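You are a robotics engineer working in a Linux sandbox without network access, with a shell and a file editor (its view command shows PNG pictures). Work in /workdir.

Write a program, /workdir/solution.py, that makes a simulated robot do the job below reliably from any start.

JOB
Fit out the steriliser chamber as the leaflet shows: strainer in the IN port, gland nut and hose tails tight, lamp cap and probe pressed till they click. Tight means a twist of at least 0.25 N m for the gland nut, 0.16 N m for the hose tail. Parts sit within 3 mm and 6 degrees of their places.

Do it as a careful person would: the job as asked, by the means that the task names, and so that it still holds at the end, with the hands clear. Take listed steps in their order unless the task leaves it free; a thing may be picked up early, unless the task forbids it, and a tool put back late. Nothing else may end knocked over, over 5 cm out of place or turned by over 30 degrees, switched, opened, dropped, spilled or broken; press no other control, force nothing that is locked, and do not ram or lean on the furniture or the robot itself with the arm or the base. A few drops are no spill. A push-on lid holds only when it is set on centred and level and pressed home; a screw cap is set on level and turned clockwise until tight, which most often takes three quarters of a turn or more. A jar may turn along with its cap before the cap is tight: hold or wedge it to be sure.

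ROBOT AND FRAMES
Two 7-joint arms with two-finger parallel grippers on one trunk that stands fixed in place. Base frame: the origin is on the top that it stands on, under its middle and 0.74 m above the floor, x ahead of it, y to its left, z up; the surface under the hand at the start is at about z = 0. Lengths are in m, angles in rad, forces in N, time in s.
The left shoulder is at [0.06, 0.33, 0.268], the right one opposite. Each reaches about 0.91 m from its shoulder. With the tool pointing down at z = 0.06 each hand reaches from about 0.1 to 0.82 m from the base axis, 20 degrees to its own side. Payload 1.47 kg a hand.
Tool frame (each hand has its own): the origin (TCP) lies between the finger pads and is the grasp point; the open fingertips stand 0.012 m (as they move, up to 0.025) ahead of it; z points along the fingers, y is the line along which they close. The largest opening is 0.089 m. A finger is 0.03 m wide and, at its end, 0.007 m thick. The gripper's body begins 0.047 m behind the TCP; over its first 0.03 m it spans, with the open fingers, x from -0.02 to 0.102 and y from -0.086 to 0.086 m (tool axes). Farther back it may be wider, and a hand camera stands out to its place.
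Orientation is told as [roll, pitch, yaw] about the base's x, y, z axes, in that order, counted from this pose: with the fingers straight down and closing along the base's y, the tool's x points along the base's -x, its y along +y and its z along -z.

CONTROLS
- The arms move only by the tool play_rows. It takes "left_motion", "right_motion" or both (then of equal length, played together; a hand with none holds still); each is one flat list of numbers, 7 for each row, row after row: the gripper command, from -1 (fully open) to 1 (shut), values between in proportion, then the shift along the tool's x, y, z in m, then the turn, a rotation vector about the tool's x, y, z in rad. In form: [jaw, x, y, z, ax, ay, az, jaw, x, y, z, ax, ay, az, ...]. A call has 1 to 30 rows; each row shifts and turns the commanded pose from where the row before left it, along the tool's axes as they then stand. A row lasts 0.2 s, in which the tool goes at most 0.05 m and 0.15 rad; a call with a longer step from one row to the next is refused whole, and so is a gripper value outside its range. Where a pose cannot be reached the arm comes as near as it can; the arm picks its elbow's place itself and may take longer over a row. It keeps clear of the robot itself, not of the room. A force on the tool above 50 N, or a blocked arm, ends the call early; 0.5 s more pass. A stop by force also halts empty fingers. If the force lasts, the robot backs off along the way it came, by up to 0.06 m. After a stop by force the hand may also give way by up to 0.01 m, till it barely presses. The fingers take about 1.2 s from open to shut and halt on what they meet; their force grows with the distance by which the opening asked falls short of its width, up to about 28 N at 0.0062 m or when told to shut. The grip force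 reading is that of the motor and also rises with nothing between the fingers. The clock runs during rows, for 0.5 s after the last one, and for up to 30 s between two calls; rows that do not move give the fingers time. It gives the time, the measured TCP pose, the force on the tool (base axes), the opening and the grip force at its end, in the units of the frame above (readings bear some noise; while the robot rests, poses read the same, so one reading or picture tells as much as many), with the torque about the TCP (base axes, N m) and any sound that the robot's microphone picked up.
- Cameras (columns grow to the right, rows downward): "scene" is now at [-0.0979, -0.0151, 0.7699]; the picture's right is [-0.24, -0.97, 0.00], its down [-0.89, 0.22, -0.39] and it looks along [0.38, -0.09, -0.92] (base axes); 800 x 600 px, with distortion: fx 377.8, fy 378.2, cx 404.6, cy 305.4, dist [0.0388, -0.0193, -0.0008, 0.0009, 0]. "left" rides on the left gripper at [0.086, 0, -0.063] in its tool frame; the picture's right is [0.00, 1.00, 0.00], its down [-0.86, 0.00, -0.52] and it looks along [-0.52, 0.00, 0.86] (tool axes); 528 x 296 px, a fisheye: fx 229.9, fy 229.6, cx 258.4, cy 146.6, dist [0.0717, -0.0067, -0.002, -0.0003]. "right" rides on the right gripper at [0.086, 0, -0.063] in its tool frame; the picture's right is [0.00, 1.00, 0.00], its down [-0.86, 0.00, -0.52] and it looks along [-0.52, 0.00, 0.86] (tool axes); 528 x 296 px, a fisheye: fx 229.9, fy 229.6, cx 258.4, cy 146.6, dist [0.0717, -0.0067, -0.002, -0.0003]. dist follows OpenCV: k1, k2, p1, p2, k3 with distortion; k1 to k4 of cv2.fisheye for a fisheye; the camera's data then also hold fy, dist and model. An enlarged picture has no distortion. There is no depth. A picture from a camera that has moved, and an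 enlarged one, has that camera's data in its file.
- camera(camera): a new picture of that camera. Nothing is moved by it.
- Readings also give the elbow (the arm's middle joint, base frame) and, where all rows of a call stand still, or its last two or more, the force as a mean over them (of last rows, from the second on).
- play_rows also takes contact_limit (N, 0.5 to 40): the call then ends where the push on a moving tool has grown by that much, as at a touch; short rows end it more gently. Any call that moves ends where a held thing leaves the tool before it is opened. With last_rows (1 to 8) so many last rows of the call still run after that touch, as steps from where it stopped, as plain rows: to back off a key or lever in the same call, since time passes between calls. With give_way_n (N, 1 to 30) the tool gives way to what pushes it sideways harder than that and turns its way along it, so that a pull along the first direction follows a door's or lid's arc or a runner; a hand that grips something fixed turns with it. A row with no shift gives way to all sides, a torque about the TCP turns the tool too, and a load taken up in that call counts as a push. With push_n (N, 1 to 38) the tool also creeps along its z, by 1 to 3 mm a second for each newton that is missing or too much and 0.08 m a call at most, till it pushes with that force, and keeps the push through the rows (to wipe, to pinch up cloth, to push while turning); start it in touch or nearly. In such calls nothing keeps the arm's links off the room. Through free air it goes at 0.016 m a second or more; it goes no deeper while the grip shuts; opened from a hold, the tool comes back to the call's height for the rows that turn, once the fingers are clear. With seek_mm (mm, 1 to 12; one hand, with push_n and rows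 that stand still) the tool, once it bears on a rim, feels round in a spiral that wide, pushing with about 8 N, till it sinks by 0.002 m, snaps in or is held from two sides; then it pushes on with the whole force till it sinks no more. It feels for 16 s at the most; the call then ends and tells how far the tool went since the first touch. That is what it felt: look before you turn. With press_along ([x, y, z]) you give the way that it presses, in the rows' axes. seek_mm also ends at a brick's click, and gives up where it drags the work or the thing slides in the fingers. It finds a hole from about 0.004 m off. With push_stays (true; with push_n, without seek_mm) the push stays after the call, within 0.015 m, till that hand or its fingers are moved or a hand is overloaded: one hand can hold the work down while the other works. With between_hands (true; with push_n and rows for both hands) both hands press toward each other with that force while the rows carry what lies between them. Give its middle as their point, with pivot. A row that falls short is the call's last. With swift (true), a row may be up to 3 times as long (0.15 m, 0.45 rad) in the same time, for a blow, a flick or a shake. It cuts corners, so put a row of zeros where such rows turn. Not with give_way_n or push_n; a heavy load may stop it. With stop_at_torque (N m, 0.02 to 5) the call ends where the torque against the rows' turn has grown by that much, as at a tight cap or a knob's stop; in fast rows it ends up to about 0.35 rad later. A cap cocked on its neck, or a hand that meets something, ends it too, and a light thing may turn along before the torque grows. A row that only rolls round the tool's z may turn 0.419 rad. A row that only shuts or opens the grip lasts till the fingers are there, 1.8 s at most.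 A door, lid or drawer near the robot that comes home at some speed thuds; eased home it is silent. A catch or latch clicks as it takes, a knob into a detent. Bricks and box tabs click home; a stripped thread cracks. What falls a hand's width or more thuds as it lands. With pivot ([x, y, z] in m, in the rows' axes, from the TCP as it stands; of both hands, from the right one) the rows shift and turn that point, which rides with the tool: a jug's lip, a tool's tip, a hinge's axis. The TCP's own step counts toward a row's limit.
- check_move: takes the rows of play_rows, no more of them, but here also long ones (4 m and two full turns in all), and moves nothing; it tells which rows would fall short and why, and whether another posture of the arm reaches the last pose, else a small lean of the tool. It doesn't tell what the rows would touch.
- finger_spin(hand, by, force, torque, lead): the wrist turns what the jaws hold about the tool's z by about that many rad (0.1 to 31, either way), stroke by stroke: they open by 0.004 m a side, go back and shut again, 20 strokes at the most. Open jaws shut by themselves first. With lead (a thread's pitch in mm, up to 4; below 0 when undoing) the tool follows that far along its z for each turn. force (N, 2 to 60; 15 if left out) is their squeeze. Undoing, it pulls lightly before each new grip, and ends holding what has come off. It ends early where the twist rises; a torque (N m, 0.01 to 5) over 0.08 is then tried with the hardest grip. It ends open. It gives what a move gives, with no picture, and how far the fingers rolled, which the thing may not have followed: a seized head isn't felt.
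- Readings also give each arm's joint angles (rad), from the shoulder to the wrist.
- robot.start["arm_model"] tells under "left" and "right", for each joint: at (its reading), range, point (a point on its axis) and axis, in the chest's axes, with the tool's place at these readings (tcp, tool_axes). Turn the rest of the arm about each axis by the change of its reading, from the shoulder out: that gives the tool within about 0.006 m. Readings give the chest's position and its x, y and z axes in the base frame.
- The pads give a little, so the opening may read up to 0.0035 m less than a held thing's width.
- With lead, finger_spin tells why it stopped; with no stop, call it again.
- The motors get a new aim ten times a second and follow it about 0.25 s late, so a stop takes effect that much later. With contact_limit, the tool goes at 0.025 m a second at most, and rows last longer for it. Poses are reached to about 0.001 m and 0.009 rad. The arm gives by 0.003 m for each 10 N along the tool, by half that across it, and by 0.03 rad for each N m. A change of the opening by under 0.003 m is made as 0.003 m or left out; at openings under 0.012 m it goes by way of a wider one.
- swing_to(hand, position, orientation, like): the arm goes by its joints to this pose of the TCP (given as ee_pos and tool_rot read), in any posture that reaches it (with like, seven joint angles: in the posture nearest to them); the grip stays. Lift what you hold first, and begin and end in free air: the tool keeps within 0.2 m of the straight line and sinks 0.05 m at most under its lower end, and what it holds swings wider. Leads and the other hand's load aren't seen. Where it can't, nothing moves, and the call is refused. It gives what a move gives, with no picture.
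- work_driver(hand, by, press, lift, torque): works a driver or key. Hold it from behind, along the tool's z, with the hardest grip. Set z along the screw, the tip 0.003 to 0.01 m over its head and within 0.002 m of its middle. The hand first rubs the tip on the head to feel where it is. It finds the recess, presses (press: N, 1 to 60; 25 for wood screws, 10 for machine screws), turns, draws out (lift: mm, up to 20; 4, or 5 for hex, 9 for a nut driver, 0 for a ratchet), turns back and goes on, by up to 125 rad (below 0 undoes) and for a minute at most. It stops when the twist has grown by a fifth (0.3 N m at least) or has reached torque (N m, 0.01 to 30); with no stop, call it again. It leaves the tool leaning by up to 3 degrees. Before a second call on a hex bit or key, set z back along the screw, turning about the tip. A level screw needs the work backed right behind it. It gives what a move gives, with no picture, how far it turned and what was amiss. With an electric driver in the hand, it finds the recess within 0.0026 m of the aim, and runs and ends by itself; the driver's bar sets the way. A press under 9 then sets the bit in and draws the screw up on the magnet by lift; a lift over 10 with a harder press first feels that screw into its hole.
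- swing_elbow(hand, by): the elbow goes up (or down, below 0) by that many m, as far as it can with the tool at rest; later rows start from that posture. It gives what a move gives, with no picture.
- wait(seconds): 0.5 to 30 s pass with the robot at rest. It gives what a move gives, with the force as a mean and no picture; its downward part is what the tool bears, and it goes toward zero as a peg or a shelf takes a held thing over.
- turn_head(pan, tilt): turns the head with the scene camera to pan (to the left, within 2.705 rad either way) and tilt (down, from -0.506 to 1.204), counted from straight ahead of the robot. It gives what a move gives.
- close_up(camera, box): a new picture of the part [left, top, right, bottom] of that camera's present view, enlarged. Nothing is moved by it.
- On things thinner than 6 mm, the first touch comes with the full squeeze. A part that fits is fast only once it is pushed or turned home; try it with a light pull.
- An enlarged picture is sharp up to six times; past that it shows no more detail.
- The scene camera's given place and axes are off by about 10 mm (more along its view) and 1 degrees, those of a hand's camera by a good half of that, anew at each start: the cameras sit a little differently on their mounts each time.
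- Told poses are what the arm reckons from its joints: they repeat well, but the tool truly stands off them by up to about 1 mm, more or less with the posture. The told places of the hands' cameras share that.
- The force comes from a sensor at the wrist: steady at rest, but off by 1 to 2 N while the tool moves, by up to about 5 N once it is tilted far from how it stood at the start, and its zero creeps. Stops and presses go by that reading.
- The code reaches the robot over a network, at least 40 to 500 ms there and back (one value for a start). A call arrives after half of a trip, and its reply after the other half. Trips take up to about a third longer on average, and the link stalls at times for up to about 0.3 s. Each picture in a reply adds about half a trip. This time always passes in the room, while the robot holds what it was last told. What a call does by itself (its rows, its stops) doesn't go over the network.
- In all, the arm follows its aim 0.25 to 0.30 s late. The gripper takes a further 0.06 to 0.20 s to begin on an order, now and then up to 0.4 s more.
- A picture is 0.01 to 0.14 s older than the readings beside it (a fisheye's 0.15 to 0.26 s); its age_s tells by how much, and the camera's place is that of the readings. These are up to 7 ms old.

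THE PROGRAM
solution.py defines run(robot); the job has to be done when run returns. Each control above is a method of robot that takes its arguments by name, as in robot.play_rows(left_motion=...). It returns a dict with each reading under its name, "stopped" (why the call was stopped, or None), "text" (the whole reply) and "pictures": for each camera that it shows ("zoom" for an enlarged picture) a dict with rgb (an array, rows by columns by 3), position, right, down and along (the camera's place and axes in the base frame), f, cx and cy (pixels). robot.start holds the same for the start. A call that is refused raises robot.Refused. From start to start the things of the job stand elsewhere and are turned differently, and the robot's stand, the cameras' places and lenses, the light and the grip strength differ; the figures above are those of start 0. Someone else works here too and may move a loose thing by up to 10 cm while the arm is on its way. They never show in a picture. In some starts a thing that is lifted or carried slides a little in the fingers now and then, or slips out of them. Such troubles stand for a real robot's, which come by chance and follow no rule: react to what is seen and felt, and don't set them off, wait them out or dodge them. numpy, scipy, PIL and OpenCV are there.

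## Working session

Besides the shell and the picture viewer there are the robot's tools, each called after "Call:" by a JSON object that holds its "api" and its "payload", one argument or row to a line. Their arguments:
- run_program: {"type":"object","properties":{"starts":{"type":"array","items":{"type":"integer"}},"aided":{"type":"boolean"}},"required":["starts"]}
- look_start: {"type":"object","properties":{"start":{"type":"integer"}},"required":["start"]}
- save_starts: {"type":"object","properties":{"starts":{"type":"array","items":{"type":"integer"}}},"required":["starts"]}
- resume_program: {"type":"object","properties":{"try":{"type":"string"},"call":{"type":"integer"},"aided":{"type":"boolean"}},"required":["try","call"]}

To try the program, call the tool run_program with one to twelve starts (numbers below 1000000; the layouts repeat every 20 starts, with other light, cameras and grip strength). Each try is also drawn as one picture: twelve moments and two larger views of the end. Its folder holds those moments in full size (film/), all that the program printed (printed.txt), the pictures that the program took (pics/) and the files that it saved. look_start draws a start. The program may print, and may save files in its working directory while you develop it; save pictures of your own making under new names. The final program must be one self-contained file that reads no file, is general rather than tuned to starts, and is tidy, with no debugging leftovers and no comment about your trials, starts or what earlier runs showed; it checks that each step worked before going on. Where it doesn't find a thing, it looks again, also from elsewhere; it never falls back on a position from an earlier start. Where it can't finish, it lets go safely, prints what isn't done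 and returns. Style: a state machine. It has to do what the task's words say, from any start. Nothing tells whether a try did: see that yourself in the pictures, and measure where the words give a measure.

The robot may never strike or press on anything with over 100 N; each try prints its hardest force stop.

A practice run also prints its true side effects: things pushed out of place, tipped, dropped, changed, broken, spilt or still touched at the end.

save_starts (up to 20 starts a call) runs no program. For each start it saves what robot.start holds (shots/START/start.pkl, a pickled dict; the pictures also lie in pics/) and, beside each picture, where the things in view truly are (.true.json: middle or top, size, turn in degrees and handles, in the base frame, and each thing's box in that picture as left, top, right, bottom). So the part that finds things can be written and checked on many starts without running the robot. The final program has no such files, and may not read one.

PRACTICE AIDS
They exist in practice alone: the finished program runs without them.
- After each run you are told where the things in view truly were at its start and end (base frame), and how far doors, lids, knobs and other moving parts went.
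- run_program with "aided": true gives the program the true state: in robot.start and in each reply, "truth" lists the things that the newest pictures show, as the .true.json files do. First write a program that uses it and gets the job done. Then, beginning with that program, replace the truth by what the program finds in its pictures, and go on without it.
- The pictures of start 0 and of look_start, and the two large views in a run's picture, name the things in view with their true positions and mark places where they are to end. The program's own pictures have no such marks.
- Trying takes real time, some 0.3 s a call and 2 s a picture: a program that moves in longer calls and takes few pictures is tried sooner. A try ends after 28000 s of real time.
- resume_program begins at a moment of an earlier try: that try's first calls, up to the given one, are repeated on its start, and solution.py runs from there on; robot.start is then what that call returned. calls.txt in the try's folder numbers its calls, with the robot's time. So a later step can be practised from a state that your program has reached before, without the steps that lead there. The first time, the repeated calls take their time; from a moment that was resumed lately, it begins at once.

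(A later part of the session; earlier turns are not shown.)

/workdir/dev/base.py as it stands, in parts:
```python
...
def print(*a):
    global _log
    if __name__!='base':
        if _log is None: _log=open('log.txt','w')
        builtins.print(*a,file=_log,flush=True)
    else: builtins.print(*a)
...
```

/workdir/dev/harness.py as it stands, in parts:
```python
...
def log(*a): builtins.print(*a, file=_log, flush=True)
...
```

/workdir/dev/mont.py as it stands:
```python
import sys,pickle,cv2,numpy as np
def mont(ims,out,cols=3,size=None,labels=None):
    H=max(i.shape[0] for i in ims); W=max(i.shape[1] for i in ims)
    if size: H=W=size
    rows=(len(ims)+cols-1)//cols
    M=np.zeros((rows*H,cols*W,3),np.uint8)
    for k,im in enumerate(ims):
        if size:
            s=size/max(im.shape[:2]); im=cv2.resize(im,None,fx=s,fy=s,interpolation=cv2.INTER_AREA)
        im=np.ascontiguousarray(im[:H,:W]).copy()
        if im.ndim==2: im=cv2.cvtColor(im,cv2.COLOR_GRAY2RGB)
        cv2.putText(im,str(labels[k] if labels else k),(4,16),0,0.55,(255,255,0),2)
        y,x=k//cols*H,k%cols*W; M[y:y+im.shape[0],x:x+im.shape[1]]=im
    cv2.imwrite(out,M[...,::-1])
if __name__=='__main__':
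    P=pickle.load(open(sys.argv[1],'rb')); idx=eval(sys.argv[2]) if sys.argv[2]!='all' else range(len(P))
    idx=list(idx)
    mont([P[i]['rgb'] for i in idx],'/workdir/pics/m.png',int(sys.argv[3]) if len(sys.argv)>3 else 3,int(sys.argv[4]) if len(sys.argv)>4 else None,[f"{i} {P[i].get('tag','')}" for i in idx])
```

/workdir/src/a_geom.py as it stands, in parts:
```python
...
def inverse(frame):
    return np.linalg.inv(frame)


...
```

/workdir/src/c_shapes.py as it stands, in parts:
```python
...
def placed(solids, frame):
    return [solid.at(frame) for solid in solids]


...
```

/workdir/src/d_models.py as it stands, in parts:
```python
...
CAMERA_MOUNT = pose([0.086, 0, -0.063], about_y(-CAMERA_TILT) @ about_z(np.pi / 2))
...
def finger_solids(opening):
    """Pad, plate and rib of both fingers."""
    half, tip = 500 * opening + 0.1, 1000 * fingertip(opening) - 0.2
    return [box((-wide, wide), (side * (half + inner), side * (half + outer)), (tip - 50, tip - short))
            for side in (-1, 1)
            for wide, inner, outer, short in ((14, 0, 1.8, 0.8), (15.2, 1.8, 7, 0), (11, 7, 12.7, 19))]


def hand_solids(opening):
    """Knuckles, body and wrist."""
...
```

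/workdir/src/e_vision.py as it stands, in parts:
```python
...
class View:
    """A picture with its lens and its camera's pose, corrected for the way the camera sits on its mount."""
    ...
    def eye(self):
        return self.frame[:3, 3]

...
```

```bash
cd /workdir; cut -c1-330 runs/012_start0/log.txt | grep -v "# pic"
```

```text
layout 0
  # 1 3.7 swing l   p [239.2, 642.4, 318.2] [0.003, -0.002, -2.093] F [0.0, -0.2, 0.1] T [0.04, 0.01, 0.01] w 0.0888 0.2 
  # 2 7.4 swing r   p [238.2, -642.8, 317.9] [0.0, 0.005, 2.089] F [0.0, 0.0, 0.0] T [0.01, 0.0, 0.0] w 0.0888 0.1 
  # 3 9.4 play_ l (1, [0.0, 0.0, 0.0], [0.0, 0.0, 0.0])  p [239.2, 642.4, 318.1] [0.002, -0.002, -2.096] F [0.3, -0.1, -0.1] T [0.03, 0.04, 0.0] w 0.0304 0.1 left joints allow a turn about the tool's z of: [4.363, -4.014]
  # 4 11.8 swing l   p [484.2, 342.0, 288.2] [0.187, 0.078, 2.088] F [0.1, 0.1, -0.2] T [-0.01, 0.02, 0.0] w 0.0304 0.0 
  # 5 14.9 swing l   p [334.8, -69.5, 236.4] [-0.002, 0.398, -0.002] F [0.1, -0.2, -0.9] T [0.02, 0.05, 0.01] w 0.0304 0.0 
  # 9 20.3 play_ l (1, [0.0, 0.0, 0.0], [0.0, 0.0, 0.0])  p [334.7, -70.4, 235.0] [0.0, 0.398, 0.0] F [-0.1, -0.2, -0.9] T [0.03, 0.02, 0.01] w 0.0104 0.0 left joints allow a turn about the tool's z of: [0.698, -5.585]
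  # 10 23.1 swing l   p [310.2, -106.6, 192.5] [0.002, 0.0, 1.297] F [0.0, -0.2, 0.1] T [0.04, 0.01, 0.01] w 0.0104 0.1 
CAL left 0.45 [ -1.5   6.3 -13.5] [-0.0036  0.0017 -0.006 ] [321.  -70.4   0. ] 0.0018
  # 14 27.9 swing l   p [497.1, 331.8, 265.6] [0.001, -0.004, 2.744] F [0.4, 0.3, -0.3] T [-0.04, 0.06, -0.01] w 0.0104 0.1 
  # 15 30.8 swing l   p [239.9, 642.3, 318.2] [0.003, -0.002, -2.094] F [0.2, -0.2, -0.1] T [0.04, 0.02, 0.02] w 0.0104 0.0 
  # 16 32.6 play_ r (1, [0.0, 0.0, 0.0], [0.0, 0.0, 0.0])  p [239.0, -641.9, 318.0] [0.0, 0.005, 2.093] F [-0.1, 0.3, 0.3] T [-0.02, -0.01, -0.01] w 0.0301 0.1 right joints allow a turn about the tool's z of: [4.014, -4.363]
  # 17 36.6 swing r   p [335.8, -70.0, 235.6] [0.0, 0.396, 0.005] F [-0.1, -0.3, -0.5] T [0.07, 0.01, -0.02] w 0.0301 0.0 
  # 21 40.8 play_ r (1, [0.0, 0.0, 0.0], [0.0, 0.0, 0.0])  p [336.1, -70.4, 235.7] [0.002, 0.396, 0.002] F [-0.1, -0.3, -0.4] T [0.08, 0.01, -0.03] w 0.0099 0.0 right joints allow a turn about the tool's z of: [5.585, -0.349]
  # 22 43.6 swing r   p [311.0, -34.2, 192.8] [-0.003, 0.002, -1.298] F [0.0, 0.3, 0.1] T [-0.02, 0.0, -0.02] w 0.0099 0.0 
CAL right 0.46 [-3.9 -1.   1.9] [ 0.0005 -0.0084 -0.0065] [320.2 -72.1   0. ] -0.0007
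  # 26 49.3 swing r   p [438.6, -363.4, 254.6] [-0.002, -0.002, -2.742] F [-0.1, 0.2, -0.1] T [-0.02, -0.02, -0.02] w 0.0099 0.1 
  # 27 51.4 swing r   p [237.8, -641.7, 317.9] [0.0, -0.002, 2.082] F [-0.2, 0.2, 0.1] T [-0.01, -0.03, -0.01] w 0.0099 0.1 
CHECKPOINT calibrated 27
PLAN quartz sleeve left tilt 0.0 cost 1.9 fits True take [315.  234.  120.4] put [320.2 -72.1 132.4]
  # 28 54.3 play_ l (1, [0.0, 0.0, 0.0], [0.0, 0.0, 0.0])  p [239.7, 642.4, 318.1] [0.003, -0.002, -2.094] F [0.2, -0.3, 0.1] T [0.06, 0.03, 0.02] w 0.0424 0.1 left joints allow a turn about the tool's z of: [4.363, -4.014]
  # 29 56.9 swing l   p [314.9, 233.4, 180.5] [-0.002, -0.002, 1.831] F [0.4, 0.0, 0.1] T [0.0, 0.06, 0.0] w 0.0424 0.0 
LOCATE quartz sleeve [0.51 0.52] [315.2 233.8  56. ] err (array([ 0.2, -0.2,  0. ]), -81.0, 0) bearing 0.0
  # 32 59.7 play_ l (1, [0.2, -0.1, 10.0], [0.0, 0.0, 0.0])  p [314.6, 234.0, 170.6] [0.0, 0.0, 1.834] F [0.1, -0.4, 0.1] T [0.07, 0.01, 0.0] w 0.0424 0.0 left joints allow a turn about the tool's z of: [3.316, -4.712]
  # 33 63.1 play_ l (13, [0.0, 0.0, 50.0], [0.0, 0.0, 0.0]) {'contact_limit': 4.0} p [315.5, 233.8, 121.1] [-0.002, 0.0, 1.834] F [0.3, -0.1, 0.0] T [0.02, 0.03, 0.02] w 0.0424 0.1 left joints allow a turn about the tool's z of: [2.967, -4.887]
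  # 34 65.2 play_ l (1, [0.0, 0.0, 0.0], [0.0, 0.0, 0.0])  p [315.4, 233.9, 121.1] [0.0, 0.0, 1.834] F [0.3, -0.2, 0.2] T [0.03, 0.06, 0.02] w 0.0216 27.1 left joints allow a turn about the tool's z of: [2.967, -4.887]
  # 35 66.6 play_ l (3, [0.0, 0.0, -60.0], [0.0, 0.0, 0.0])  p [314.4, 234.0, 181.1] [0.0, 0.0, 1.834] F [0.4, 0.1, -0.5] T [0.0, 0.06, 0.03] w 0.0216 27.3 left joints allow a turn about the tool's z of: [3.316, -4.712]
  # 36 check_move  every row is in reach
  # 37 68.5 play_ l (4, [0.0, 0.0, -100.0], [0.0, 0.0, 0.0])  p [315.2, 234.1, 281.4] [0.0, 0.0, 1.834] F [0.3, 0.1, -0.4] T [-0.01, 0.05, 0.01] w 0.0216 26.9 left joints allow a turn about the tool's z of: [3.665, -4.712]
  # 38 71.1 swing l   p [320.6, -71.2, 231.4] [-0.002, 0.0, 1.834] F [-0.1, -0.3, -0.6] T [0.03, -0.02, 0.01] w 0.0216 26.9 
MEASURE quartz sleeve in the neck mouth-nominal [-0.4  0.   0. ] foot-mouth [ 0.   0.8 11.7] axis [-0.001 -0.005  1.   ] hold [ -1.5  -0.1 114.5] est-true (array([0.6, 1.3, 0.7]), 0)
  # 41 74.8 play_ l (1, [0.3, -0.0, 7.7], [-0.0, 0.0, -0.0])  p [320.6, -72.0, 223.4] [0.002, 0.007, 1.834] F [0.1, -0.1, -0.3] T [0.01, 0.01, 0.01] w 0.0216 27.5 left joints allow a turn about the tool's z of: [2.618, -3.316]
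  # 42 80.4 play_ l (23, [-0.4, -0.2, 91.0], [0.0, 0.0, 0.0]) {'contact_limit': 4.0} p [320.8, -71.3, 134.4] [0.002, 0.004, 1.834] F [0.8, 2.9, 0.1] T [0.14, 0.01, -0.01] w 0.0216 27.3 left joints allow a turn about the tool's z of: [2.793, -3.316] | stopped in row 23 (left hand): TOUCH
CHECKPOINT in quartz sleeve in the neck 43
  # 44 83.4 play_ l (1, [0.0, 0.0, 0.0], [0.0, 0.0, 0.0])  p [320.2, -73.1, 134.8] [0.002, 0.004, 1.834] F [0.0, 0.0, 0.1] T [0.0, -0.02, 0.0] w 0.0296 0.1 left joints allow a turn about the tool's z of: [2.793, -3.316]
  # 45 84.6 play_ l (2, [0.1, 0.1, -30.0], [0.0, 0.0, 0.0])  p [320.0, -73.0, 165.1] [0.002, 0.004, 1.836] F [0.0, -0.3, 0.0] T [0.07, -0.01, 0.01] w 0.0301 0.1 left joints allow a turn about the tool's z of: [2.793, -3.316]
TRUE [('quartz sleeve', [0.32, -0.069, 0.068], -88.0, 0, [0.018, 0.118])]
PLAN sleeve seal left tilt 0.0 cost 1.3 fits True take [164.   12.   25.9] put [320.2 -72.1 131.9]
  # 48 88.3 play_ l (1, [0.0, 0.0, 0.0], [0.0, 0.0, 0.0])  p [320.1, -73.1, 165.0] [0.002, 0.004, 1.836] F [0.3, -0.2, -0.1] T [0.06, 0.03, 0.01] w 0.0528 0.1 left joints allow a turn about the tool's z of: [2.793, -3.316]
  # 49 90.7 swing l   p [164.5, 11.7, 126.0] [0.0, 0.002, 2.091] F [0.4, -0.4, 0.1] T [0.07, 0.05, 0.01] w 0.0528 0.0 
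  # 50 check_move  every row is in reach
  # 51 93.0 play_ l (2, [0.0, 0.0, 40.0], [0.0, 0.0, 0.0])  p [163.8, 11.7, 86.4] [0.0, 0.002, 2.091] F [0.3, -0.3, 0.1] T [0.05, 0.06, 0.01] w 0.0528 0.1 left joints allow a turn about the tool's z of: [4.014, -2.967]
LOCATE sleeve seal [0.56 0.7 ] [164.6  11.8   4. ] err (array([ 0.6, -0.2,  0. ]), -90.0, 0) bearing 0.0
  # 54 95.7 play_ l (1, [0.4, -0.4, 10.0], [0.0, 0.0, 0.0])  p [164.4, 12.3, 76.0] [-0.002, 0.002, 2.091] F [0.1, -0.2, 0.1] T [0.05, 0.02, 0.0] w 0.0528 0.0 left joints allow a turn about the tool's z of: [3.316, -2.967]
  # 55 99.1 play_ l (13, [0.0, 0.0, 50.0], [0.0, 0.0, 0.0]) {'contact_limit': 4.0} p [164.9, 11.8, 26.2] [-0.002, 0.002, 2.091] F [0.0, -0.1, 0.1] T [0.03, 0.0, 0.01] w 0.0528 0.1 left joints allow a turn about the tool's z of: [3.142, -2.793]
  # 56 100.7 play_ l (1, [0.0, 0.0, 0.0], [0.0, 0.0, 0.0])  p [164.9, 12.0, 27.2] [-0.002, 0.002, 2.091] F [0.1, -0.1, 0.1] T [0.04, 0.0, 0.01] w 0.0376 0.2 left joints allow a turn about the tool's z of: [3.142, -2.793]
  # 57 101.9 play_ l (1, [0.0, 0.0, 0.0], [0.0, 0.0, 0.0])  p [164.9, 12.0, 27.2] [-0.002, 0.002, 2.091] F [0.3, -0.1, 0.1] T [0.03, 0.04, 0.01] w 0.0317 0.0 left joints allow a turn about the tool's z of: [3.142, -2.793]
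  # 58 103.4 play_ l (3, [0.0, 0.0, -60.0], [0.0, 0.0, 0.0])  p [164.2, 11.2, 86.9] [0.0, 0.004, 2.091] F [0.3, -0.2, 0.0] T [0.05, 0.04, 0.0] w 0.032 0.0 left joints allow a turn about the tool's z of: [4.014, -2.967]
  # 59 105.3 swing l   p [320.6, -72.4, 196.3] [0.0, 0.0, 2.876] F [0.0, -0.2, 0.1] T [0.04, -0.01, 0.01] w 0.0317 0.1 
  # 60 check_move  every row is in reach
  # 61 106.8 play_ l (2, [0.0, 0.0, 40.0], [0.0, 0.0, 0.0])  p [320.6, -72.5, 156.4] [0.0, -0.002, 2.878] F [0.2, -0.2, 0.3] T [0.05, 0.03, 0.0] w 0.0317 0.1 left joints allow a turn about the tool's z of: [3.84, -2.269]
MEASURE seal over the sleeve mouth-nominal [-0.7  0.  -0.6] foot-mouth [ 0.8 -1.9 12.9] axis [ 0.002 -0.     1.   ] hold [ 0.7 -0.1 26. ] est-true (array([ 133.1, -172.3,  130.3]), 0)
  # 64 109.7 play_ l (1, [-1.3, -1.6, 8.9], [-0.0, 0.0, 0.0])  p [319.8, -70.0, 147.8] [0.0, -0.002, 2.878] F [0.1, -0.1, 0.1] T [0.03, 0.02, 0.01] w 0.032 0.1 left joints allow a turn about the tool's z of: [3.84, -2.269]
MEASURE seal over the sleeve mouth-nominal [-0.7  0.1 -0.2] foot-mouth [0.7 0.2 4. ] axis [ 0.002 -0.001  1.   ] hold [ 1.3 -0.1 26.1] est-true (array([ 133. , -170.1,  121.8]), 0)
  # 67 112.6 play_ l (1, [-0.6, 0.3, -0.0], [-0.0, 0.0, -0.0])  p [318.3, -70.9, 147.8] [0.0, -0.002, 2.878] F [0.4, -0.1, 0.3] T [0.04, 0.06, 0.0] w 0.0317 0.0 left joints allow a turn about the tool's z of: [3.84, -2.269]
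  # 68 114.2 play_ l (4, [-0.1, -0.0, 16.0], [0.0, 0.0, 0.0]) {'contact_limit': 4.0} p [319.0, -70.1, 130.8] [0.0, 0.001, 2.878] F [0.6, -0.1, 0.3] T [0.02, 0.04, 0.02] w 0.0317 0.1 left joints allow a turn about the tool's z of: [3.84, -2.269]
CHECKPOINT in seal over the sleeve 69
  # 70 116.7 play_ l (1, [0.0, 0.0, 0.0], [0.0, 0.0, 0.0])  p [318.7, -70.4, 131.1] [0.0, 0.005, 2.878] F [0.0, -0.2, 0.1] T [0.04, -0.01, 0.0] w 0.0408 0.1 left joints allow a turn about the tool's z of: [3.84, -2.269]
  # 71 117.9 play_ l (2, [0.1, 0.0, -30.0], [0.0, 0.0, 0.0])  p [318.6, -70.5, 161.1] [0.0, 0.007, 2.878] F [0.3, -0.2, 0.2] T [0.05, 0.03, 0.01] w 0.0408 0.1 left joints allow a turn about the tool's z of: [3.84, -2.269]
TRUE [('sleeve seal', [0.188, 0.1, 0.004], -89.0, 0, [0.0, 0.008])]
PLAN gland nut right tilt -0.5 cost 1.2 fits False take [ 185.7 -460.7   29.1] put [ 261.9 -483.3   29.1]
  # 74 124.3 swing l   p [504.9, 324.9, 384.6] [-0.001, -0.004, -2.786] F [0.2, -0.2, 0.2] T [0.05, 0.01, 0.01] w 0.0408 0.2 
  # 75 127.3 swing l   p [239.7, 641.7, 318.3] [0.002, -0.004, -2.094] F [0.3, -0.3, 0.0] T [0.06, 0.04, 0.01] w 0.0408 0.1 
  # 76 129.8 play_ r (1, [0.0, 0.0, 0.0], [0.0, 0.0, 0.0])  p [238.9, -642.1, 317.7] [-0.002, -0.002, 2.091] F [0.0, 0.3, 0.0] T [-0.02, -0.01, -0.01] w 0.0696 0.1 right joints allow a turn about the tool's z of: [4.014, -4.363]
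  # 77 132.3 swing r   p [186.6, -461.8, 89.3] [0.002, -0.499, 2.356] F [0.7, 0.0, -0.9] T [0.07, 0.13, 0.03] w 0.0696 0.0 
LOCATE gland nut [0.62 0.57] [ 183.4 -460.2   11. ] err (array([ 0.4, -2.2,  0. ]), 147.0, 0) bearing 0.0
  # 80 135.1 play_ r (1, [6.4, 1.3, 7.9], [0.0, 0.0, 0.0])  p [186.9, -463.6, 79.9] [0.002, -0.501, 2.356] F [0.4, -0.1, -0.7] T [0.08, 0.08, 0.0] w 0.0696 0.0 right joints allow a turn about the tool's z of: [3.142, -3.142]
  # 81 138.4 play_ r (13, [24.0, 0.0, 43.9], [0.0, 0.0, 0.0]) {'contact_limit': 4.0} p [185.7, -462.8, 29.4] [0.002, -0.501, 2.356] F [0.5, 0.0, -0.9] T [0.07, 0.1, 0.01] w 0.0696 0.1 right joints allow a turn about the tool's z of: [2.967, -2.967]
  # 82 141.3 play_ r (1, [0.0, 0.0, 0.0], [0.0, 0.0, 0.0])  p [185.8, -462.8, 29.6] [0.002, -0.501, 2.356] F [0.5, -0.1, -0.5] T [0.07, 0.1, 0.01] w 0.0488 21.9 right joints allow a turn about the tool's z of: [2.967, -2.967]
  # 83 142.7 play_ r (3, [-28.8, 0.0, -52.7], [0.0, 0.0, 0.0])  p [185.6, -462.1, 89.2] [0.002, -0.503, 2.357] F [0.6, 0.2, -1.0] T [0.04, 0.12, 0.03] w 0.0488 21.6 right joints allow a turn about the tool's z of: [4.189, -3.142]
  # 84 144.0 swing r   p [262.2, -483.2, 79.0] [-0.002, -0.506, 2.096] F [0.6, 0.2, -1.0] T [0.04, 0.09, 0.03] w 0.0488 21.4 
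  # 85 145.2 play_ r (2, [16.8, 0.0, 30.7], [0.0, 0.0, 0.0])  p [261.4, -483.3, 44.2] [-0.003, -0.501, 2.096] F [0.6, 0.0, -1.0] T [0.07, 0.11, 0.03] w 0.0488 21.6 right joints allow a turn about the tool's z of: [2.793, -3.142]
  # 86 147.2 play_ r (5, [8.2, 0.0, 14.9], [0.0, 0.0, 0.0]) {'contact_limit': 2.5} p [261.6, -483.1, 29.3] [-0.002, -0.503, 2.096] F [0.7, 0.4, -0.3] T [0.06, 0.12, 0.04] w 0.0488 21.4 right joints allow a turn about the tool's z of: [2.793, -3.142] | stopped in row 5 (right hand): TOUCH
  # 87 148.4 play_ r (1, [0.0, 0.0, 0.0], [0.0, 0.0, 0.0])  p [261.6, -483.1, 29.3] [-0.002, -0.503, 2.096] F [0.7, 0.2, -0.8] T [0.06, 0.11, 0.05] w 0.0579 0.0 right joints allow a turn about the tool's z of: [2.793, -3.142]
  # 88 149.6 play_ r (2, [-24.0, 0.0, -43.9], [0.0, 0.0, 0.0])  p [261.6, -483.2, 79.7] [-0.003, -0.499, 2.096] F [1.0, -0.4, -0.6] T [0.12, 0.15, 0.04] w 0.0579 0.1 right joints allow a turn about the tool's z of: [2.793, -3.142]
PLAN gland nut right tilt 0.0 cost 1.8 fits True take [ 259.7 -479.8   26.6] put [320.2 -72.1 124.6]
  # 89 151.2 play_ r (1, [0.0, 0.0, 0.0], [0.0, 0.0, 0.0])  p [261.6, -483.2, 79.2] [-0.002, -0.503, 2.096] F [0.9, 0.0, -0.9] T [0.09, 0.14, 0.04] w 0.0701 0.0 right joints allow a turn about the tool's z of: [2.793, -3.142]
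  # 90 check_move  every row is in reach
  # 91 153.3 play_ r (5, [-6.1, 0.1, -5.7], [0.0, 0.5, -0.0])  p [259.6, -479.7, 86.5] [0.002, 0.0, 2.095] F [0.0, 0.4, -0.4] T [-0.02, 0.0, -0.01] w 0.0701 0.0 right joints allow a turn about the tool's z of: [3.316, -4.189]
LOCATE gland nut [0.63 0.58] [ 258.7 -481.1   11. ] err (array([-0.3, -2.1,  0. ]), 133.0, 0) bearing 0.0
  # 94 156.1 play_ r (1, [0.7, 1.6, 10.0], [0.0, 0.0, 0.0])  p [258.2, -481.0, 76.4] [0.002, -0.004, 2.093] F [-0.1, 0.4, -0.2] T [-0.04, -0.01, -0.01] w 0.0701 0.0 right joints allow a turn about the tool's z of: [3.316, -4.189]
  # 95 159.4 play_ r (13, [0.0, 0.0, 50.0], [0.0, 0.0, 0.0]) {'contact_limit': 4.0} p [258.2, -480.8, 27.5] [0.002, -0.002, 2.094] F [-0.2, 0.4, -0.1] T [-0.03, -0.03, 0.0] w 0.0701 0.0 right joints allow a turn about the tool's z of: [2.967, -4.189]
  # 96 161.6 play_ r (1, [0.0, 0.0, 0.0], [0.0, 0.0, 0.0])  p [258.2, -480.8, 27.7] [0.0, -0.002, 2.094] F [0.0, 0.3, 0.3] T [-0.02, -0.01, -0.01] w 0.0483 21.4 right joints allow a turn about the tool's z of: [2.967, -4.189]
  # 97 162.9 play_ r (2, [0.0, 0.0, -60.0], [0.0, 0.0, 0.0])  p [258.0, -480.9, 87.7] [0.0, -0.002, 2.094] F [0.2, 0.2, -0.3] T [-0.01, 0.04, -0.01] w 0.0483 21.4 right joints allow a turn about the tool's z of: [3.316, -4.189]
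  # 98 164.8 swing r   p [403.7, -321.2, 288.2] [-0.003, -0.007, -2.888] F [0.1, 0.3, -0.2] T [-0.02, 0.01, 0.0] w 0.0483 21.5 
  # 99 167.4 swing r   p [320.4, -72.2, 156.7] [-0.003, 0.0, -1.572] F [0.1, 0.2, -0.5] T [-0.01, 0.01, 0.0] w 0.0483 21.7 
MEASURE gland nut tight mouth-nominal [-0.1 -0.5 -0.6] foot-mouth [ 0.2 -0.9 11.8] axis [ 0.003 -0.008  1.   ] hold [-1.3 -0.  27.5] est-true (array([0.3, 0.4, 0.1]), 0)
  # 102 170.3 play_ r (1, [1.1, -0.3, 7.8], [-0.0, -0.01, 0.0])  p [320.5, -71.3, 148.4] [0.002, -0.012, -1.573] F [-0.2, 0.5, -0.5] T [-0.05, -0.03, -0.01] w 0.0483 21.7 right joints allow a turn about the tool's z of: [4.014, -2.443]
MEASURE gland nut tight mouth-nominal [ 0.1 -0.7 -0.4] foot-mouth [ 0.2 -0.3  3.4] axis [-0.003  0.003  1.   ] hold [-1.7 -0.  27.7] est-true (array([-0.5, -0.1,  0. ]), 1)
  # 105 173.9 play_ r (1, [0.2, -0.2, -0.6], [0.0, 0.0, -0.0])  p [319.3, -71.1, 149.4] [0.004, -0.003, -1.573] F [-0.3, 0.3, -0.4] T [-0.02, -0.05, -0.01] w 0.0483 21.0 right joints allow a turn about the tool's z of: [4.014, -2.443]
  # 106 176.1 play_ r (6, [0.1, -0.0, 24.0], [0.0, 0.0, 0.0]) {'contact_limit': 4.0} p [319.8, -68.7, 131.5] [0.007, -0.002, -1.569] F [0.3, 2.9, 0.0] T [-0.02, 0.02, -0.01] w 0.0483 21.7 right joints allow a turn about the tool's z of: [4.014, -2.269] | stopped in row 6 (right hand): TOUCH
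  # 108 178.5 play_ r (1, [-0.1, 0.0, -21.9], [0.0, 0.0, 0.0])  p [319.9, -70.4, 134.3] [-0.005, -0.003, -1.569] F [2.5, 1.8, -2.1] T [0.02, -0.02, -0.03] w 0.0483 22.1 right joints allow a turn about the tool's z of: [4.014, -2.269] | stops so far: 1, the hardest at 50 N | stopped in row 1 (right hand): the force on the tool pa
SETBACK the right hand was stopped: stopped in row 1 (right hand): the force on the tool passed its limit at 50 N (the readings are from after the stop); the commanded pose is now the measured one
```

```bash
cd /workdir; for s in 1 2 3; do echo == $s; grep -v "^  #" runs/012_start$s/log.txt | cut -c1-260; done
```

```text
== 1
layout 1
CAL left 0.47 [ 2.9  3.3 16.3] [-0.0081  0.005  -0.0017] [369.9 -19.1   0. ] -0.0013
CAL right 0.46 [ 1.   0.2 -9.9] [-0.0051  0.     -0.0036] [369.6 -18.2   0. ] -0.0034
CHECKPOINT calibrated 28
PLAN quartz sleeve left tilt 0.0 cost 1.6 fits True take [375.  306.  120.4] put [369.6 -18.2 132.4]
LOCATE quartz sleeve [0.57 0.63] [374.6 307.8  56. ] err (array([-0.4,  1.8,  0. ]), -107.0, 0) bearing 0.0
MEASURE quartz sleeve in the neck mouth-nominal [0.  0.6 0. ] foot-mouth [-0.9  1.5 12. ] axis [0.01  0.001 1.   ] hold [ -1.    1.  114.4] est-true (array([0.5, 0.1, 0.1]), 1)
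MEASURE quartz sleeve in the neck mouth-nominal [-0.2  0.3  0.2] foot-mouth [-0.8 -0.9  4.3] axis [ 0.005 -0.003  1.   ] hold [ -1.1   1.3 114.4] est-true (array([0.2, 0.2, 0.5]), 1)
CHECKPOINT in quartz sleeve in the neck 47
TRUE [('quartz sleeve', [0.37, -0.021, 0.068], 178.0, 0, [0.018, 0.118])]
PLAN sleeve seal left tilt 0.0 cost 1.3 fits True take [199.  -53.   25.9] put [369.6 -18.2 131.9]
LOCATE sleeve seal [0.66 0.73] [198.5 -51.7   4. ] err (array([-0.5,  1.3,  0. ]), -15.0, 0) bearing 0.0
MEASURE seal over the sleeve mouth-nominal [-0.1  0.3  0.2] foot-mouth [-1.  -0.5 11.1] axis [-0.005  0.005  1.   ] hold [ 0.6  0.  26.5] est-true (array([-0.3, -0.2,  0.3]), 0)
MEASURE seal over the sleeve mouth-nominal [-0.1  0.2  0.2] foot-mouth [1.3 0.3 4.4] axis [0.001 0.008 1.   ] hold [ 0.3 -0.  26.9] est-true (array([0.1, 0.5, 0.6]), 0)
SETBACK the left hand was stopped: stopped in row 1 (left hand): the held thing left the tool; the commanded pose is now the measured one
== 2
layout 2
CAL left 0.49 [-0.9 -0.7 -0.3] [-0.0005  0.0117  0.0017] [268.6 -70.6   0. ] 0.005
CAL right 0.43 [-4.8  1.8 -5.2] [-0.0009  0.002  -0.0063] [268.  -70.7   0. ] 0.0002
CHECKPOINT calibrated 27
PLAN quartz sleeve right tilt 0.0 cost 1.9 fits True take [299.  241.  120.4] put [268.  -70.7 132.4]
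LOCATE quartz sleeve [0.42 0.46] [296.7 240.7  56. ] err (array([-2.3, -0.3,  0. ]), -113.0, 0) bearing 0.0
MEASURE quartz sleeve in the neck mouth-nominal [-0.6 -0.1  0.5] foot-mouth [ 3.1  2.1 11.3] axis [-0.016 -0.014  1.   ] hold [  2.1   0.2 114.3] est-true (array([-0.3, -0.4, -0.2]), 1)
MEASURE quartz sleeve in the neck mouth-nominal [-0.4 -0.2  0.5] foot-mouth [-0.3 -0.8  4.3] axis [-0.001  0.003  1.   ] hold [  2.5   0.4 114.1] est-true (array([-0.8, -0.5, -0.2]), 1)
CHECKPOINT in quartz sleeve in the neck 46
TRUE [('quartz sleeve', [0.269, -0.07, 0.068], -92.0, 0, [0.018, 0.118])]
PLAN sleeve seal right tilt -0.35 cost 1.9 fits False take [ 92.7 -51.4  29.7] put [ 260.9 -480.    29.7]
LOCATE sleeve seal [0.52 0.65] [ 89.4 -51.1   4. ] err (array([-2.6, -0.1,  0. ]), -86.0, 0) bearing 0.0
PLAN sleeve seal right tilt 0.0 cost 1.9 fits True take [ 260.2 -480.3   25.9] put [268.  -70.7 131.9]
LOCATE sleeve seal [0.02 0.01] [ 248.1 -463.9    4. ] err (array([  81.1, -454.9,    0. ]), -9.0, 180) bearing 0.0
  CHEAT
SETBACK the sleeve seal lies elsewhere than was thought
SETBACK no hand can get at the sleeve seal
SETBACK no hand can get at the sleeve seal
SETBACK no hand can get at the sleeve seal
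SETBACK no hand can get at the sleeve seal
== 3
layout 3
CAL left 0.49 [-2.   0.7 -5.1] [ 0.0038 -0.006  -0.0083] [370.2 -71.3   0. ] 0.0035
CAL right 0.46 [ 1.1 -7.1 -1.7] [ 0.0008 -0.0013  0.0017] [370.3 -71.6   0. ] 0.0044
CHECKPOINT calibrated 27
PLAN quartz sleeve left tilt 0.0 cost 1.6 fits True take [417.  253.  120.4] put [370.3 -71.6 132.4]
LOCATE quartz sleeve [0.59 0.67] [417.3 251.7  56. ] err (array([ 0.3, -1.3,  0. ]), -115.0, 0) bearing 0.0
MEASURE quartz sleeve in the neck mouth-nominal [ 0.2  0.1 -0.1] foot-mouth [ 1.5  1.2 12. ] axis [-0.008 -0.004  1.   ] hold [  1.   -0.4 114.4] est-true (array([-1.6, -0.2,  1.9]), 2)
MEASURE quartz sleeve in the neck mouth-nominal [ 0.5  0.1 -0.2] foot-mouth [-1.6 -1.1  8.8] axis [0.005 0.003 1.   ] hold [  0.7  -0.6 114.5] est-true (array([-0.6, -1.1,  2.6]), 2)
MEASURE quartz sleeve in the neck mouth-nominal [0.  0.5 0.1] foot-mouth [-0.1 -0.7  4. ] axis [0.007 0.002 1.   ] hold [  0.5  -0.8 114.6] est-true (array([-0.6, -1.5,  2.1]), 2)
CHECKPOINT in quartz sleeve in the neck 52
TRUE [('quartz sleeve', [0.37, -0.069, 0.068], -165.0, 0, [0.018, 0.118])]
PLAN sleeve seal right tilt 0.0 cost 1.6 fits True take [468.   26.   25.9] put [370.3 -71.6 131.9]
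LOCATE sleeve seal [0.61 0.77] [468.4  24.4   4. ] err (array([ 0.4, -1.6,  0. ]), 119.0, 0) bearing 0.0
MEASURE seal over the sleeve mouth-nominal [-0.4 -0.   0.1] foot-mouth [ 0.3  0.2 12.3] axis [ 0.007 -0.002  1.   ] hold [ 0.2 -0.1 26. ] est-true (array([0.2, 0.5, 3.4]), 1)
MEASURE seal over the sleeve mouth-nominal [-0.6 -0.   0.3] foot-mouth [-0.6 -0.3  7.2] axis [-0.  0.  1.] hold [ 0.8 -0.1 26. ] est-true (array([-0.8, -2. , 14.6]), 16)
MEASURE seal over the sleeve mouth-nominal [-0.8  0.2  0.2] foot-mouth [-0.7  0.7  8.5] axis [0. 0. 1.] hold [ 2.1 -0.1 26.2] est-true (array([-1.2,  0.3, 21.6]), 0)
SETBACK the sleeve seal does not go in
```

```bash
cd /workdir; cat > lg.sh <<'E'
#!/bin/bash
# lg.sh run from-pattern [n]
sed -n "/$2/,\$p" /workdir/runs/$1/log.txt | grep -v "# pic\|check_move" | sed -e "s/\(left\|right\) joints allow a turn about the tool's z of: \[[^]]*\]//" -e 's/play_ //' -e "s/'contact_limit'/cl/" -e 's/array//g' -e 's/, /,/g' -e 's/  */ /g' | cut -c1-${4:-300} | head -${3:-60}
E
chmod +x lg.sh; ./lg.sh 012_start1 "LOCATE sleeve seal" 30; echo; ./lg.sh 012_start2 "LOCATE sleeve seal" 16; echo;  ./lg.sh 012_start3 "LOCATE quartz" 60
```

```text
LOCATE sleeve seal [0.66 0.73] [198.5 -51.7 4. ] err (([-0.5, 1.3, 0. ]),-15.0,0) bearing 0.0
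 # 58 91.0 l (1,[-1.4,0.1,10.0],[0.0,0.0,0.0]) p [199.1,-51.3,76.2] [0.0,-0.002,1.838] F [0.5,0.0,-0.5] T [0.0,0.07,0.0] w 0.0532 0.1 
 # 59 94.3 l (13,[0.0,0.0,50.0],[0.0,0.0,0.0]) {cl: 4.0} p [199.0,-51.9,27.1] [0.0,-0.002,1.836] F [0.4,-0.6,-0.1] T [0.09,0.06,0.0] w 0.0532 0.0 
 # 60 95.7 l (1,[0.0,0.0,0.0],[0.0,0.0,0.0]) p [199.0,-51.9,26.9] [0.0,-0.002,1.834] F [0.5,-0.1,0.2] T [0.01,0.07,0.01] w 0.0384 0.0 
 # 61 96.8 l (1,[0.0,0.0,0.0],[0.0,0.0,0.0]) p [199.0,-52.0,26.9] [0.0,0.0,1.834] F [0.4,-0.1,0.3] T [0.0,0.06,0.0] w 0.0327 0.9 
 # 62 98.2 l (3,[0.0,0.0,-60.0],[0.0,0.0,0.0]) p [198.8,-51.5,87.1] [0.0,0.0,1.834] F [0.6,-0.4,-1.0] T [0.06,0.08,-0.01] w 0.0327 0.8 
 # 63 100.4 swing l p [369.2,-19.0,195.4] [0.004,-0.002,2.089] F [0.3,-0.5,-0.6] T [0.07,0.04,-0.01] w 0.0327 1.5 
 # 65 101.8 l (2,[0.0,0.0,40.0],[0.0,0.0,0.0]) p [368.9,-18.2,155.6] [-0.002,-0.002,2.089] F [0.3,0.3,-0.7] T [-0.03,0.04,0.01] w 0.0327 0.8 
MEASURE seal over the sleeve mouth-nominal [-0.1 0.3 0.2] foot-mouth [-1. -0.5 11.1] axis [-0.005 0.005 1. ] hold [ 0.6 0. 26.5] est-true (([-0.3,-0.2, 0.3]),0)
 # 68 105.0 l (1,[0.3,-1.2,7.1],[-0.0,-0.01,0.0]) p [371.1,-18.3,149.6] [0.005,-0.004,2.089] F [0.2,0.1,-0.7] T [-0.02,0.02,0.0] w 0.0327 1.3 
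MEASURE seal over the sleeve mouth-nominal [-0.1 0.2 0.2] foot-mouth [1.3 0.3 4.4] axis [0.001 0.008 1. ] hold [ 0.3 -0. 26.9] est-true (([0.1,0.5,0.6]),0)
 # 71 107.5 l (1,[-0.2,1.4,0.4],[0.01,-0.01,-0.0]) p [369.8,-18.7,148.1] [0.0,-0.012,2.089] F [0.4,-0.3,-0.6] T [0.04,0.06,0.01] w 0.0327 0.2 
 # 72 109.0 l (4,[0.2,0.1,16.0],[0.0,0.0,0.0]) {cl: 4.0} p [369.3,-19.0,140.1] [0.0,-0.009,2.089] F [0.3,-0.3,-0.2] T [0.04,0.04,0.0] w 0.0334 5.5 | stopped in row 4 (left hand): TOUCH
 # 74 111.2 l (1,[-0.2,-0.0,-12.4],[0.0,0.0,0.0]) p [368.9,-18.1,153.6] [-0.007,-0.012,2.089] F [0.1,-0.2,-0.3] T [0.03,0.02,0.0] w 0.0312 0.1 | stopped in row 1 (left hand): the held thing left the tool; the commanded pose is now the measured one
SETBACK the left hand was stopped: stopped in row 1 (left hand): the held thing left the tool; the commanded pose is now the measured one

LOCATE sleeve seal [0.52 0.65] [ 89.4 -51.1 4. ] err (([-2.6,-0.1, 0. ]),-86.0,0) bearing 0.0
 # 57 92.3 r (1,[1.4,1.3,10.1],[0.0,0.0,0.0]) p [90.6,-51.5,79.9] [0.005,-0.351,2.618] F [0.3,0.0,0.1] T [0.0,0.05,0.03] w 0.0529 0.0 
 # 58 95.6 r (13,[17.1,0.0,47.0],[0.0,0.0,0.0]) {cl: 4.0} p [90.8,-51.4,30.4] [0.005,-0.351,2.618] F [0.1,-0.1,-0.1] T [0.01,0.03,0.02] w 0.0529 0.1 
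 # 59 96.6 r (1,[0.0,0.0,0.0],[0.0,0.0,0.0]) p [90.8,-51.4,30.3] [0.005,-0.351,2.618] F [0.2,0.0,0.2] T [0.0,0.03,0.03] w 0.0375 0.0 
 # 60 97.7 r (1,[0.0,0.0,0.0],[0.0,0.0,0.0]) p [90.8,-51.4,30.3] [0.005,-0.351,2.618] F [0.2,-0.1,0.3] T [0.02,0.04,0.02] w 0.0325 1.1 
 # 61 98.9 r (3,[-20.6,0.0,-56.4],[0.0,0.0,0.0]) p [89.8,-51.4,90.1] [0.002,-0.349,2.618] F [0.5,0.1,-0.3] T [-0.01,0.1,0.04] w 0.0325 0.5 
 # 62 101.6 swing r p [379.5,-202.8,286.7] [0.002,-0.009,3.034] F [0.2,0.3,-0.2] T [-0.05,0.03,0.0] w 0.0316 0.0 
 # 63 103.4 swing r p [260.6,-479.7,79.1] [0.002,-0.349,3.136] F [0.1,0.1,0.0] T [-0.02,0.01,0.02] w 0.0316 0.1 
 # 64 105.2 r (2,[12.0,0.0,32.9],[0.0,0.0,0.0]) p [260.7,-480.2,45.3] [0.005,-0.349,3.136] F [0.2,-0.1,0.0] T [0.01,0.03,0.01] w 0.0316 0.1 
 # 65 107.2 r (5,[5.8,0.0,16.0],[0.0,0.0,0.0]) {cl: 2.5} p [261.0,-480.2,28.5] [0.003,-0.349,3.136] F [-0.1,0.1,0.3] T [-0.01,0.01,0.03] w 0.0316 0.3 | stopped in row 5 (right hand): TOUCH
 # 66 108.8 r (1,[0.0,0.0,0.0],[0.0,0.0,0.0]) p [261.0,-480.2,28.5] [0.003,-0.349,3.136] F [0.0,0.0,0.0] T [0.0,0.01,0.02] w 0.0409 0.2 
 # 67 109.8 r (2,[-17.1,0.0,-47.0],[0.0,0.0,0.0]) p [260.7,-479.7,79.4] [0.005,-0.347,3.136] F [0.2,-0.1,-0.1] T [0.02,0.04,0.01] w 0.0409 0.0 
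PLAN sleeve seal right tilt 0.0 cost 1.9 fits True take [ 260.2 -480.3 25.9] put [268. -70.7 131.9]
 # 68 111.4 r (1,[0.0,0.0,0.0],[0.0,0.0,0.0]) p [260.8,-479.7,78.9] [0.003,-0.349,3.136] F [0.2,0.0,-0.1] T [0.0,0.02,0.02] w 0.0529 0.0 
 # 70 113.4 r (6,[-2.1,0.5,-7.1],[0.09,0.34,0.52]) p [260.3,-480.4,85.8] [0.002,0.0,2.618] F [0.0,-0.2,0.0] T [0.02,0.0,-0.01] w 0.0529 0.0 
LOCATE sleeve seal [0.02 0.01] [ 248.1 -463.9 4. ] err (([ 81.1,-454.9, 0. ]),-9.0,180) bearing 0.0

LOCATE quartz sleeve [0.59 0.67] [417.3 251.7 56. ] err (([ 0.3,-1.3, 0. ]),-115.0,0) bearing 0.0
 # 32 63.0 l (1,[-0.7,1.1,10.0],[0.0,0.0,0.0]) p [416.8,251.7,170.0] [-0.002,0.002,-2.353] F [0.1,0.1,0.0] T [-0.02,0.01,0.0] w 0.0416 0.1 
 # 33 66.6 l (13,[0.0,0.0,50.0],[0.0,0.0,0.0]) {cl: 4.0} p [417.3,251.7,121.0] [-0.002,0.002,-2.351] F [0.2,0.1,-0.3] T [-0.01,0.02,0.0] w 0.0416 0.0 
 # 34 68.9 l (1,[0.0,0.0,0.0],[0.0,0.0,0.0]) p [417.4,251.7,121.2] [0.0,0.002,-2.358] F [0.2,0.2,-0.2] T [-0.02,0.03,0.0] w 0.0216 17.1 
 # 35 70.4 l (3,[0.0,0.0,-60.0],[0.0,0.0,0.0]) p [416.7,251.6,181.0] [0.0,0.002,-2.358] F [0.5,-0.1,-0.2] T [0.01,0.07,0.01] w 0.0216 16.9 
 # 37 72.7 l (4,[0.0,0.0,-100.0],[0.0,0.0,0.0]) p [416.9,251.7,281.0] [0.0,0.002,-2.358] F [0.3,0.1,-0.7] T [-0.02,0.05,0.0] w 0.0216 16.4 
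 # 38 75.3 swing l p [370.4,-70.9,231.4] [-0.002,0.002,-3.136] F [0.3,0.5,-0.2] T [-0.06,0.05,0.0] w 0.0212 15.8 
MEASURE quartz sleeve in the neck mouth-nominal [ 0.2 0.1 -0.1] foot-mouth [ 1.5 1.2 12. ] axis [-0.008 -0.004 1. ] hold [ 1. -0.4 114.4] est-true (([-1.6,-0.2, 1.9]),2)
 # 41 79.5 l (1,[-0.5,0.7,8.0],[-0.0,-0.01,-0.0]) p [369.4,-72.0,223.5] [0.005,-0.007,-3.137] F [-0.1,0.0,-0.3] T [0.0,-0.01,0.01] w 0.0212 16.3 
 # 42 84.6 l (23,[0.8,-0.4,91.0],[0.0,0.0,0.0]) {cl: 4.0} p [369.5,-71.1,146.8] [0.0,-0.009,-3.135] F [0.0,3.4,0.6] T [0.14,0.06,0.0] w 0.0212 15.9 | stopped in row 21 (left hand): TOUCH
 # 44 87.6 l (3,[-0.7,0.3,-80.7],[0.0,0.0,0.0]) p [369.2,-72.1,227.8] [0.005,-0.009,-3.136] F [0.2,0.2,-0.9] T [-0.01,0.05,0.0] w 0.0216 16.1 
MEASURE quartz sleeve in the neck mouth-nominal [ 0.5 0.1 -0.2] foot-mouth [-1.6 -1.1 8.8] axis [0.005 0.003 1. ] hold [ 0.7 -0.6 114.5] est-true (([-0.6,-1.1, 2.6]),2)
 # 47 90.9 l (1,[1.1,-0.8,4.7],[0.0,0.0,-0.0]) p [370.5,-71.6,223.6] [0.005,-0.007,-3.136] F [0.4,0.4,-0.4] T [-0.06,0.06,-0.01] w 0.0216 16.4 
MEASURE quartz sleeve in the neck mouth-nominal [0. 0.5 0.1] foot-mouth [-0.1 -0.7 4. ] axis [0.007 0.002 1. ] hold [ 0.5 -0.8 114.6] est-true (([-0.6,-1.5, 2.1]),2)
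 # 50 94.2 l (1,[-0.7,-0.5,0.0],[0.0,0.01,0.0]) p [369.5,-71.3,223.5] [-0.002,0.002,-3.136] F [0.3,-0.1,-0.5] T [0.01,0.05,0.01] w 0.0216 16.8 
 # 51 99.9 l (23,[-0.3,0.0,91.0],[0.0,0.0,0.0]) {cl: 4.0} p [369.5,-70.7,134.4] [-0.002,0.003,-3.136] F [0.5,0.4,0.3] T [-0.02,0.06,0.0] w 0.0212 15.7 | stopped in row 23 (left hand): TOUCH
CHECKPOINT in quartz sleeve in the neck 52
 # 53 102.9 l (1,[0.0,0.0,0.0],[0.0,0.0,0.0]) p [370.4,-72.2,134.5] [-0.002,0.003,-3.136] F [0.5,0.2,-0.2] T [-0.03,0.07,0.0] w 0.0296 0.1 
 # 54 104.2 l (2,[0.1,-0.0,-30.0],[0.0,0.0,0.0]) p [369.8,-71.4,164.6] [-0.002,0.002,-3.136] F [0.0,0.1,-0.6] T [-0.01,0.0,0.0] w 0.0296 0.1 
TRUE [('quartz sleeve',[0.37,-0.069,0.068],-165.0,0,[0.018,0.118])]
PLAN sleeve seal right tilt 0.0 cost 1.6 fits True take [468. 26. 25.9] put [370.3 -71.6 131.9]
 # 57 108.9 swing l p [500.5,362.7,253.1] [-0.009,0.007,-2.615] F [0.1,0.2,0.1] T [-0.02,0.02,0.0] w 0.0296 0.2 
 # 58 111.1 swing l p [238.2,642.5,318.7] [0.004,0.0,-2.089] F [-0.2,0.5,0.0] T [-0.06,-0.02,0.0] w 0.0296 0.0 
 # 59 113.9 r (1,[0.0,0.0,0.0],[0.0,0.0,0.0]) p [239.3,-643.1,317.6] [-0.002,0.002,2.089] F [0.0,-0.2,0.2] T [0.03,-0.01,0.0] w 0.0532 0.1 
 # 60 117.0 swing r p [498.2,-403.0,385.5] [0.0,0.004,-2.358] F [0.2,-0.1,0.2] T [0.0,0.03,0.01] w 0.0532 0.0 
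 # 61 119.9 swing r p [468.4,25.9,86.6] [-0.002,-0.002,-0.525] F [0.3,-0.3,-0.4] T [0.05,0.04,0.01] w 0.0532 0.1 
LOCATE sleeve seal [0.61 0.77] [468.4 24.4 4. ] err (([ 0.4,-1.6, 0. ]),119.0,0) bearing 0.0
 # 64 123.2 r (1,[-1.1,-1.2,10.0],[0.0,0.0,0.0]) p [469.4,23.8,76.5] [-0.002,0.0,-0.525] F [-0.2,-0.2,0.2] T [0.03,-0.04,0.0] w 0.0532 0.1 
 # 65 126.8 r (13,[0.0,0.0,50.0],[0.0,0.0,0.0]) {cl: 4.0} p [468.8,24.3,26.8] [-0.004,0.0,-0.525] F [0.0,-0.4,0.1] T [0.07,0.01,0.01] w 0.0532 0.1 
 # 66 129.3 r (1,[0.0,0.0,0.0],[0.0,0.0,0.0]) p [468.1,24.5,26.0] [-0.002,-0.002,-0.525] F [-0.1,-0.5,-0.1] T [0.06,0.0,0.01] w 0.038 0.0 
 # 67 130.8 r (1,[0.0,0.0,0.0],[0.0,0.0,0.0]) p [468.1,24.6,27.1] [-0.002,-0.002,-0.525] F [-0.2,-0.4,0.7] T [0.06,-0.04,0.0] w 0.0324 1.0 
 # 68 132.4 r (3,[0.0,0.0,-60.0],[0.0,0.0,0.0]) p [467.9,24.8,86.5] [-0.002,-0.002,-0.525] F [0.1,0.1,-0.1] T [-0.02,0.0,-0.01] w 0.0324 0.8 
 # 69 134.4 swing r p [370.3,-72.2,196.2] [0.0,0.004,-0.259] F [0.1,-0.1,-0.1] T [0.02,0.01,0.0] w 0.0324 0.9 
 # 71 136.1 r (2,[0.0,0.0,40.0],[0.0,0.0,0.0]) p [370.7,-71.3,156.3] [-0.002,0.004,-0.259] F [-0.2,0.0,0.0] T [-0.01,-0.03,0.0] w 0.0328 0.6 
MEASURE seal over the sleeve mouth-nominal [-0.4 -0. 0.1] foot-mouth [ 0.3 0.2 12.3] axis [ 0.007 -0.002 1. ] hold [ 0.2 -0.1 26. ] est-true (([0.2,0.5,3.4]),1)
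 # 74 139.4 r (1,[0.5,-0.2,8.3],[-0.0,-0.01,0.0]) p [369.5,-71.5,147.8] [0.0,-0.005,-0.258] F [0.2,-0.1,-0.3] T [0.02,0.03,-0.01] w 0.0324 1.1 
 # 75 140.9 r (4,[0.1,-0.0,16.0],[0.0,0.0,0.0]) {cl: 4.0} p [370.1,-71.1,143.8] [0.0,-0.005,-0.258] F [0.1,-0.1,0.2] T [0.03,0.03,0.01] w 0.032 0.0 | stopped in row 3 (right hand): TOUCH
 # 77 143.7 r (1,[-0.1,0.0,-7.8],[0.0,0.0,0.0]) p [369.6,-71.9,151.4] [0.0,-0.005,-0.258] F [0.3,-0.1,-0.4] T [0.02,0.03,0.0] w 0.032 0.0 
MEASURE seal over the sleeve mouth-nominal [-0.6 -0. 0.3] foot-mouth [-0.6 -0.3 7.2] axis [-0. 0. 1.] hold [ 0.8 -0.1 26. ] est-true (([-0.8,-2. ,14.6]),16)
 # 80 147.2 r (1,[-0.5,0.5,3.2],[-0.0,0.0,0.0]) p [370.4,-71.7,148.5] [0.0,-0.005,-0.258] F [-0.1,-0.1,0.0] T [0.02,-0.02,0.02] w 0.032 0.1 
 # 81 149.1 r (4,[0.1,-0.0,16.0],[0.0,0.0,0.0]) {cl: 4.0} p [370.9,-71.2,137.5] [0.0,-0.005,-0.258] F [0.4,-0.5,-0.2] T [0.08,0.04,0.0] w 0.032 0.0 | stopped in row 4 (right hand): TOUCH
 # 83 151.7 r (1,[-0.1,0.0,-14.9],[0.0,0.0,0.0]) p [370.8,-71.1,153.2] [0.002,-0.005,-0.258] F [0.2,0.2,0.3] T [-0.01,0.02,-0.01] w 0.032 0.0 
MEASURE seal over the sleeve mouth-nominal [-0.8 0.2 0.2] foot-mouth [-0.7 0.7 8.5] axis [0. 0. 1.] hold [ 2.1 -0.1 26.2] est-true (([-1.2, 0.3,21.6]),0)
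 # 86 154.9 r (1,[-0.8,-0.5,4.5],[-0.0,-0.0,0.0]) p [371.3,-71.7,148.3] [0.0,-0.005,-0.258] F [0.3,-0.2,0.1] T [0.05,0.04,0.0] w 0.032 0.1 
 # 87 156.7 r (4,[0.1,-0.0,16.0],[0.0,0.0,0.0]) {cl: 4.0} p [371.6,-72.3,137.9] [0.002,-0.005,-0.258] F [-0.1,0.6,0.7] T [-0.02,0.05,0.0] w 0.032 0.0 | stopped in row 4 (right hand): TOUCH
 # 89 159.3 r (1,[-0.1,0.0,-14.0],[0.0,0.0,0.0]) p [371.1,-72.4,152.0] [0.0,-0.005,-0.258] F [-0.2,-0.1,-0.3] T [0.01,-0.04,0.01] w 0.032 0.0 
SETBACK the sleeve seal does not go in
```

```bash
cd /workdir; cat >> dev/lib.py <<'E'
def load(run):
    out=[]
    with open(f'/workdir/runs/{run}/pics.pkl','rb') as f:
        while True:
            try: p=pickle.load(f)
            except EOFError: break
            if isinstance(p,list): return p
            p['rgb']=cv2.imdecode(p.pop('jpg'),1); out.append(p)
    return out
def view_of(p,correction=None):
    c=p.get('correction') if correction is None else correction
    v=View(p,np.eye(4) if c is None else c)
    if p['cam']!='scene':
        v.tool=v.told@inverse(CAMERA_MOUNT); w=p['state'][p['cam']+'_grip_width']
        v.blockers=placed(finger_solids(w)+hand_solids(w)[:4],v.tool)
    return v
E
cat > dev/show.py <<'E'
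from lib import *
# show.py cols size run:tagsubstr-or-indices ...
ims=[];labs=[]
for a in sys.argv[3:]:
    r,sel=a.split(':',1); P=load(r)
    idx=eval(sel) if sel[0] in '[r' and sel[:3] in('ran',) or sel[0]=='[' else [i for i,p in enumerate(P) if all(s in p['tag'] for s in sel.split(','))]
    for i in idx: ims.append((255*(P[i]['rgb']/255.)**0.75).astype(np.uint8)); labs.append(f"{r.split('start')[1]}/{i%len(P)} {P[i]['tag'].split(':')[0]} {P[i]['tag'].split('>')[-1][:8]}")
mont(ims,'/workdir/pics/m.png',int(sys.argv[1]),int(sys.argv[2]),labs); print(len(ims))
E
cd dev; python3 show.py 4 400 012_start0:measure 012_start1:seal,measure 012_start3:measure
```

```text
13
```

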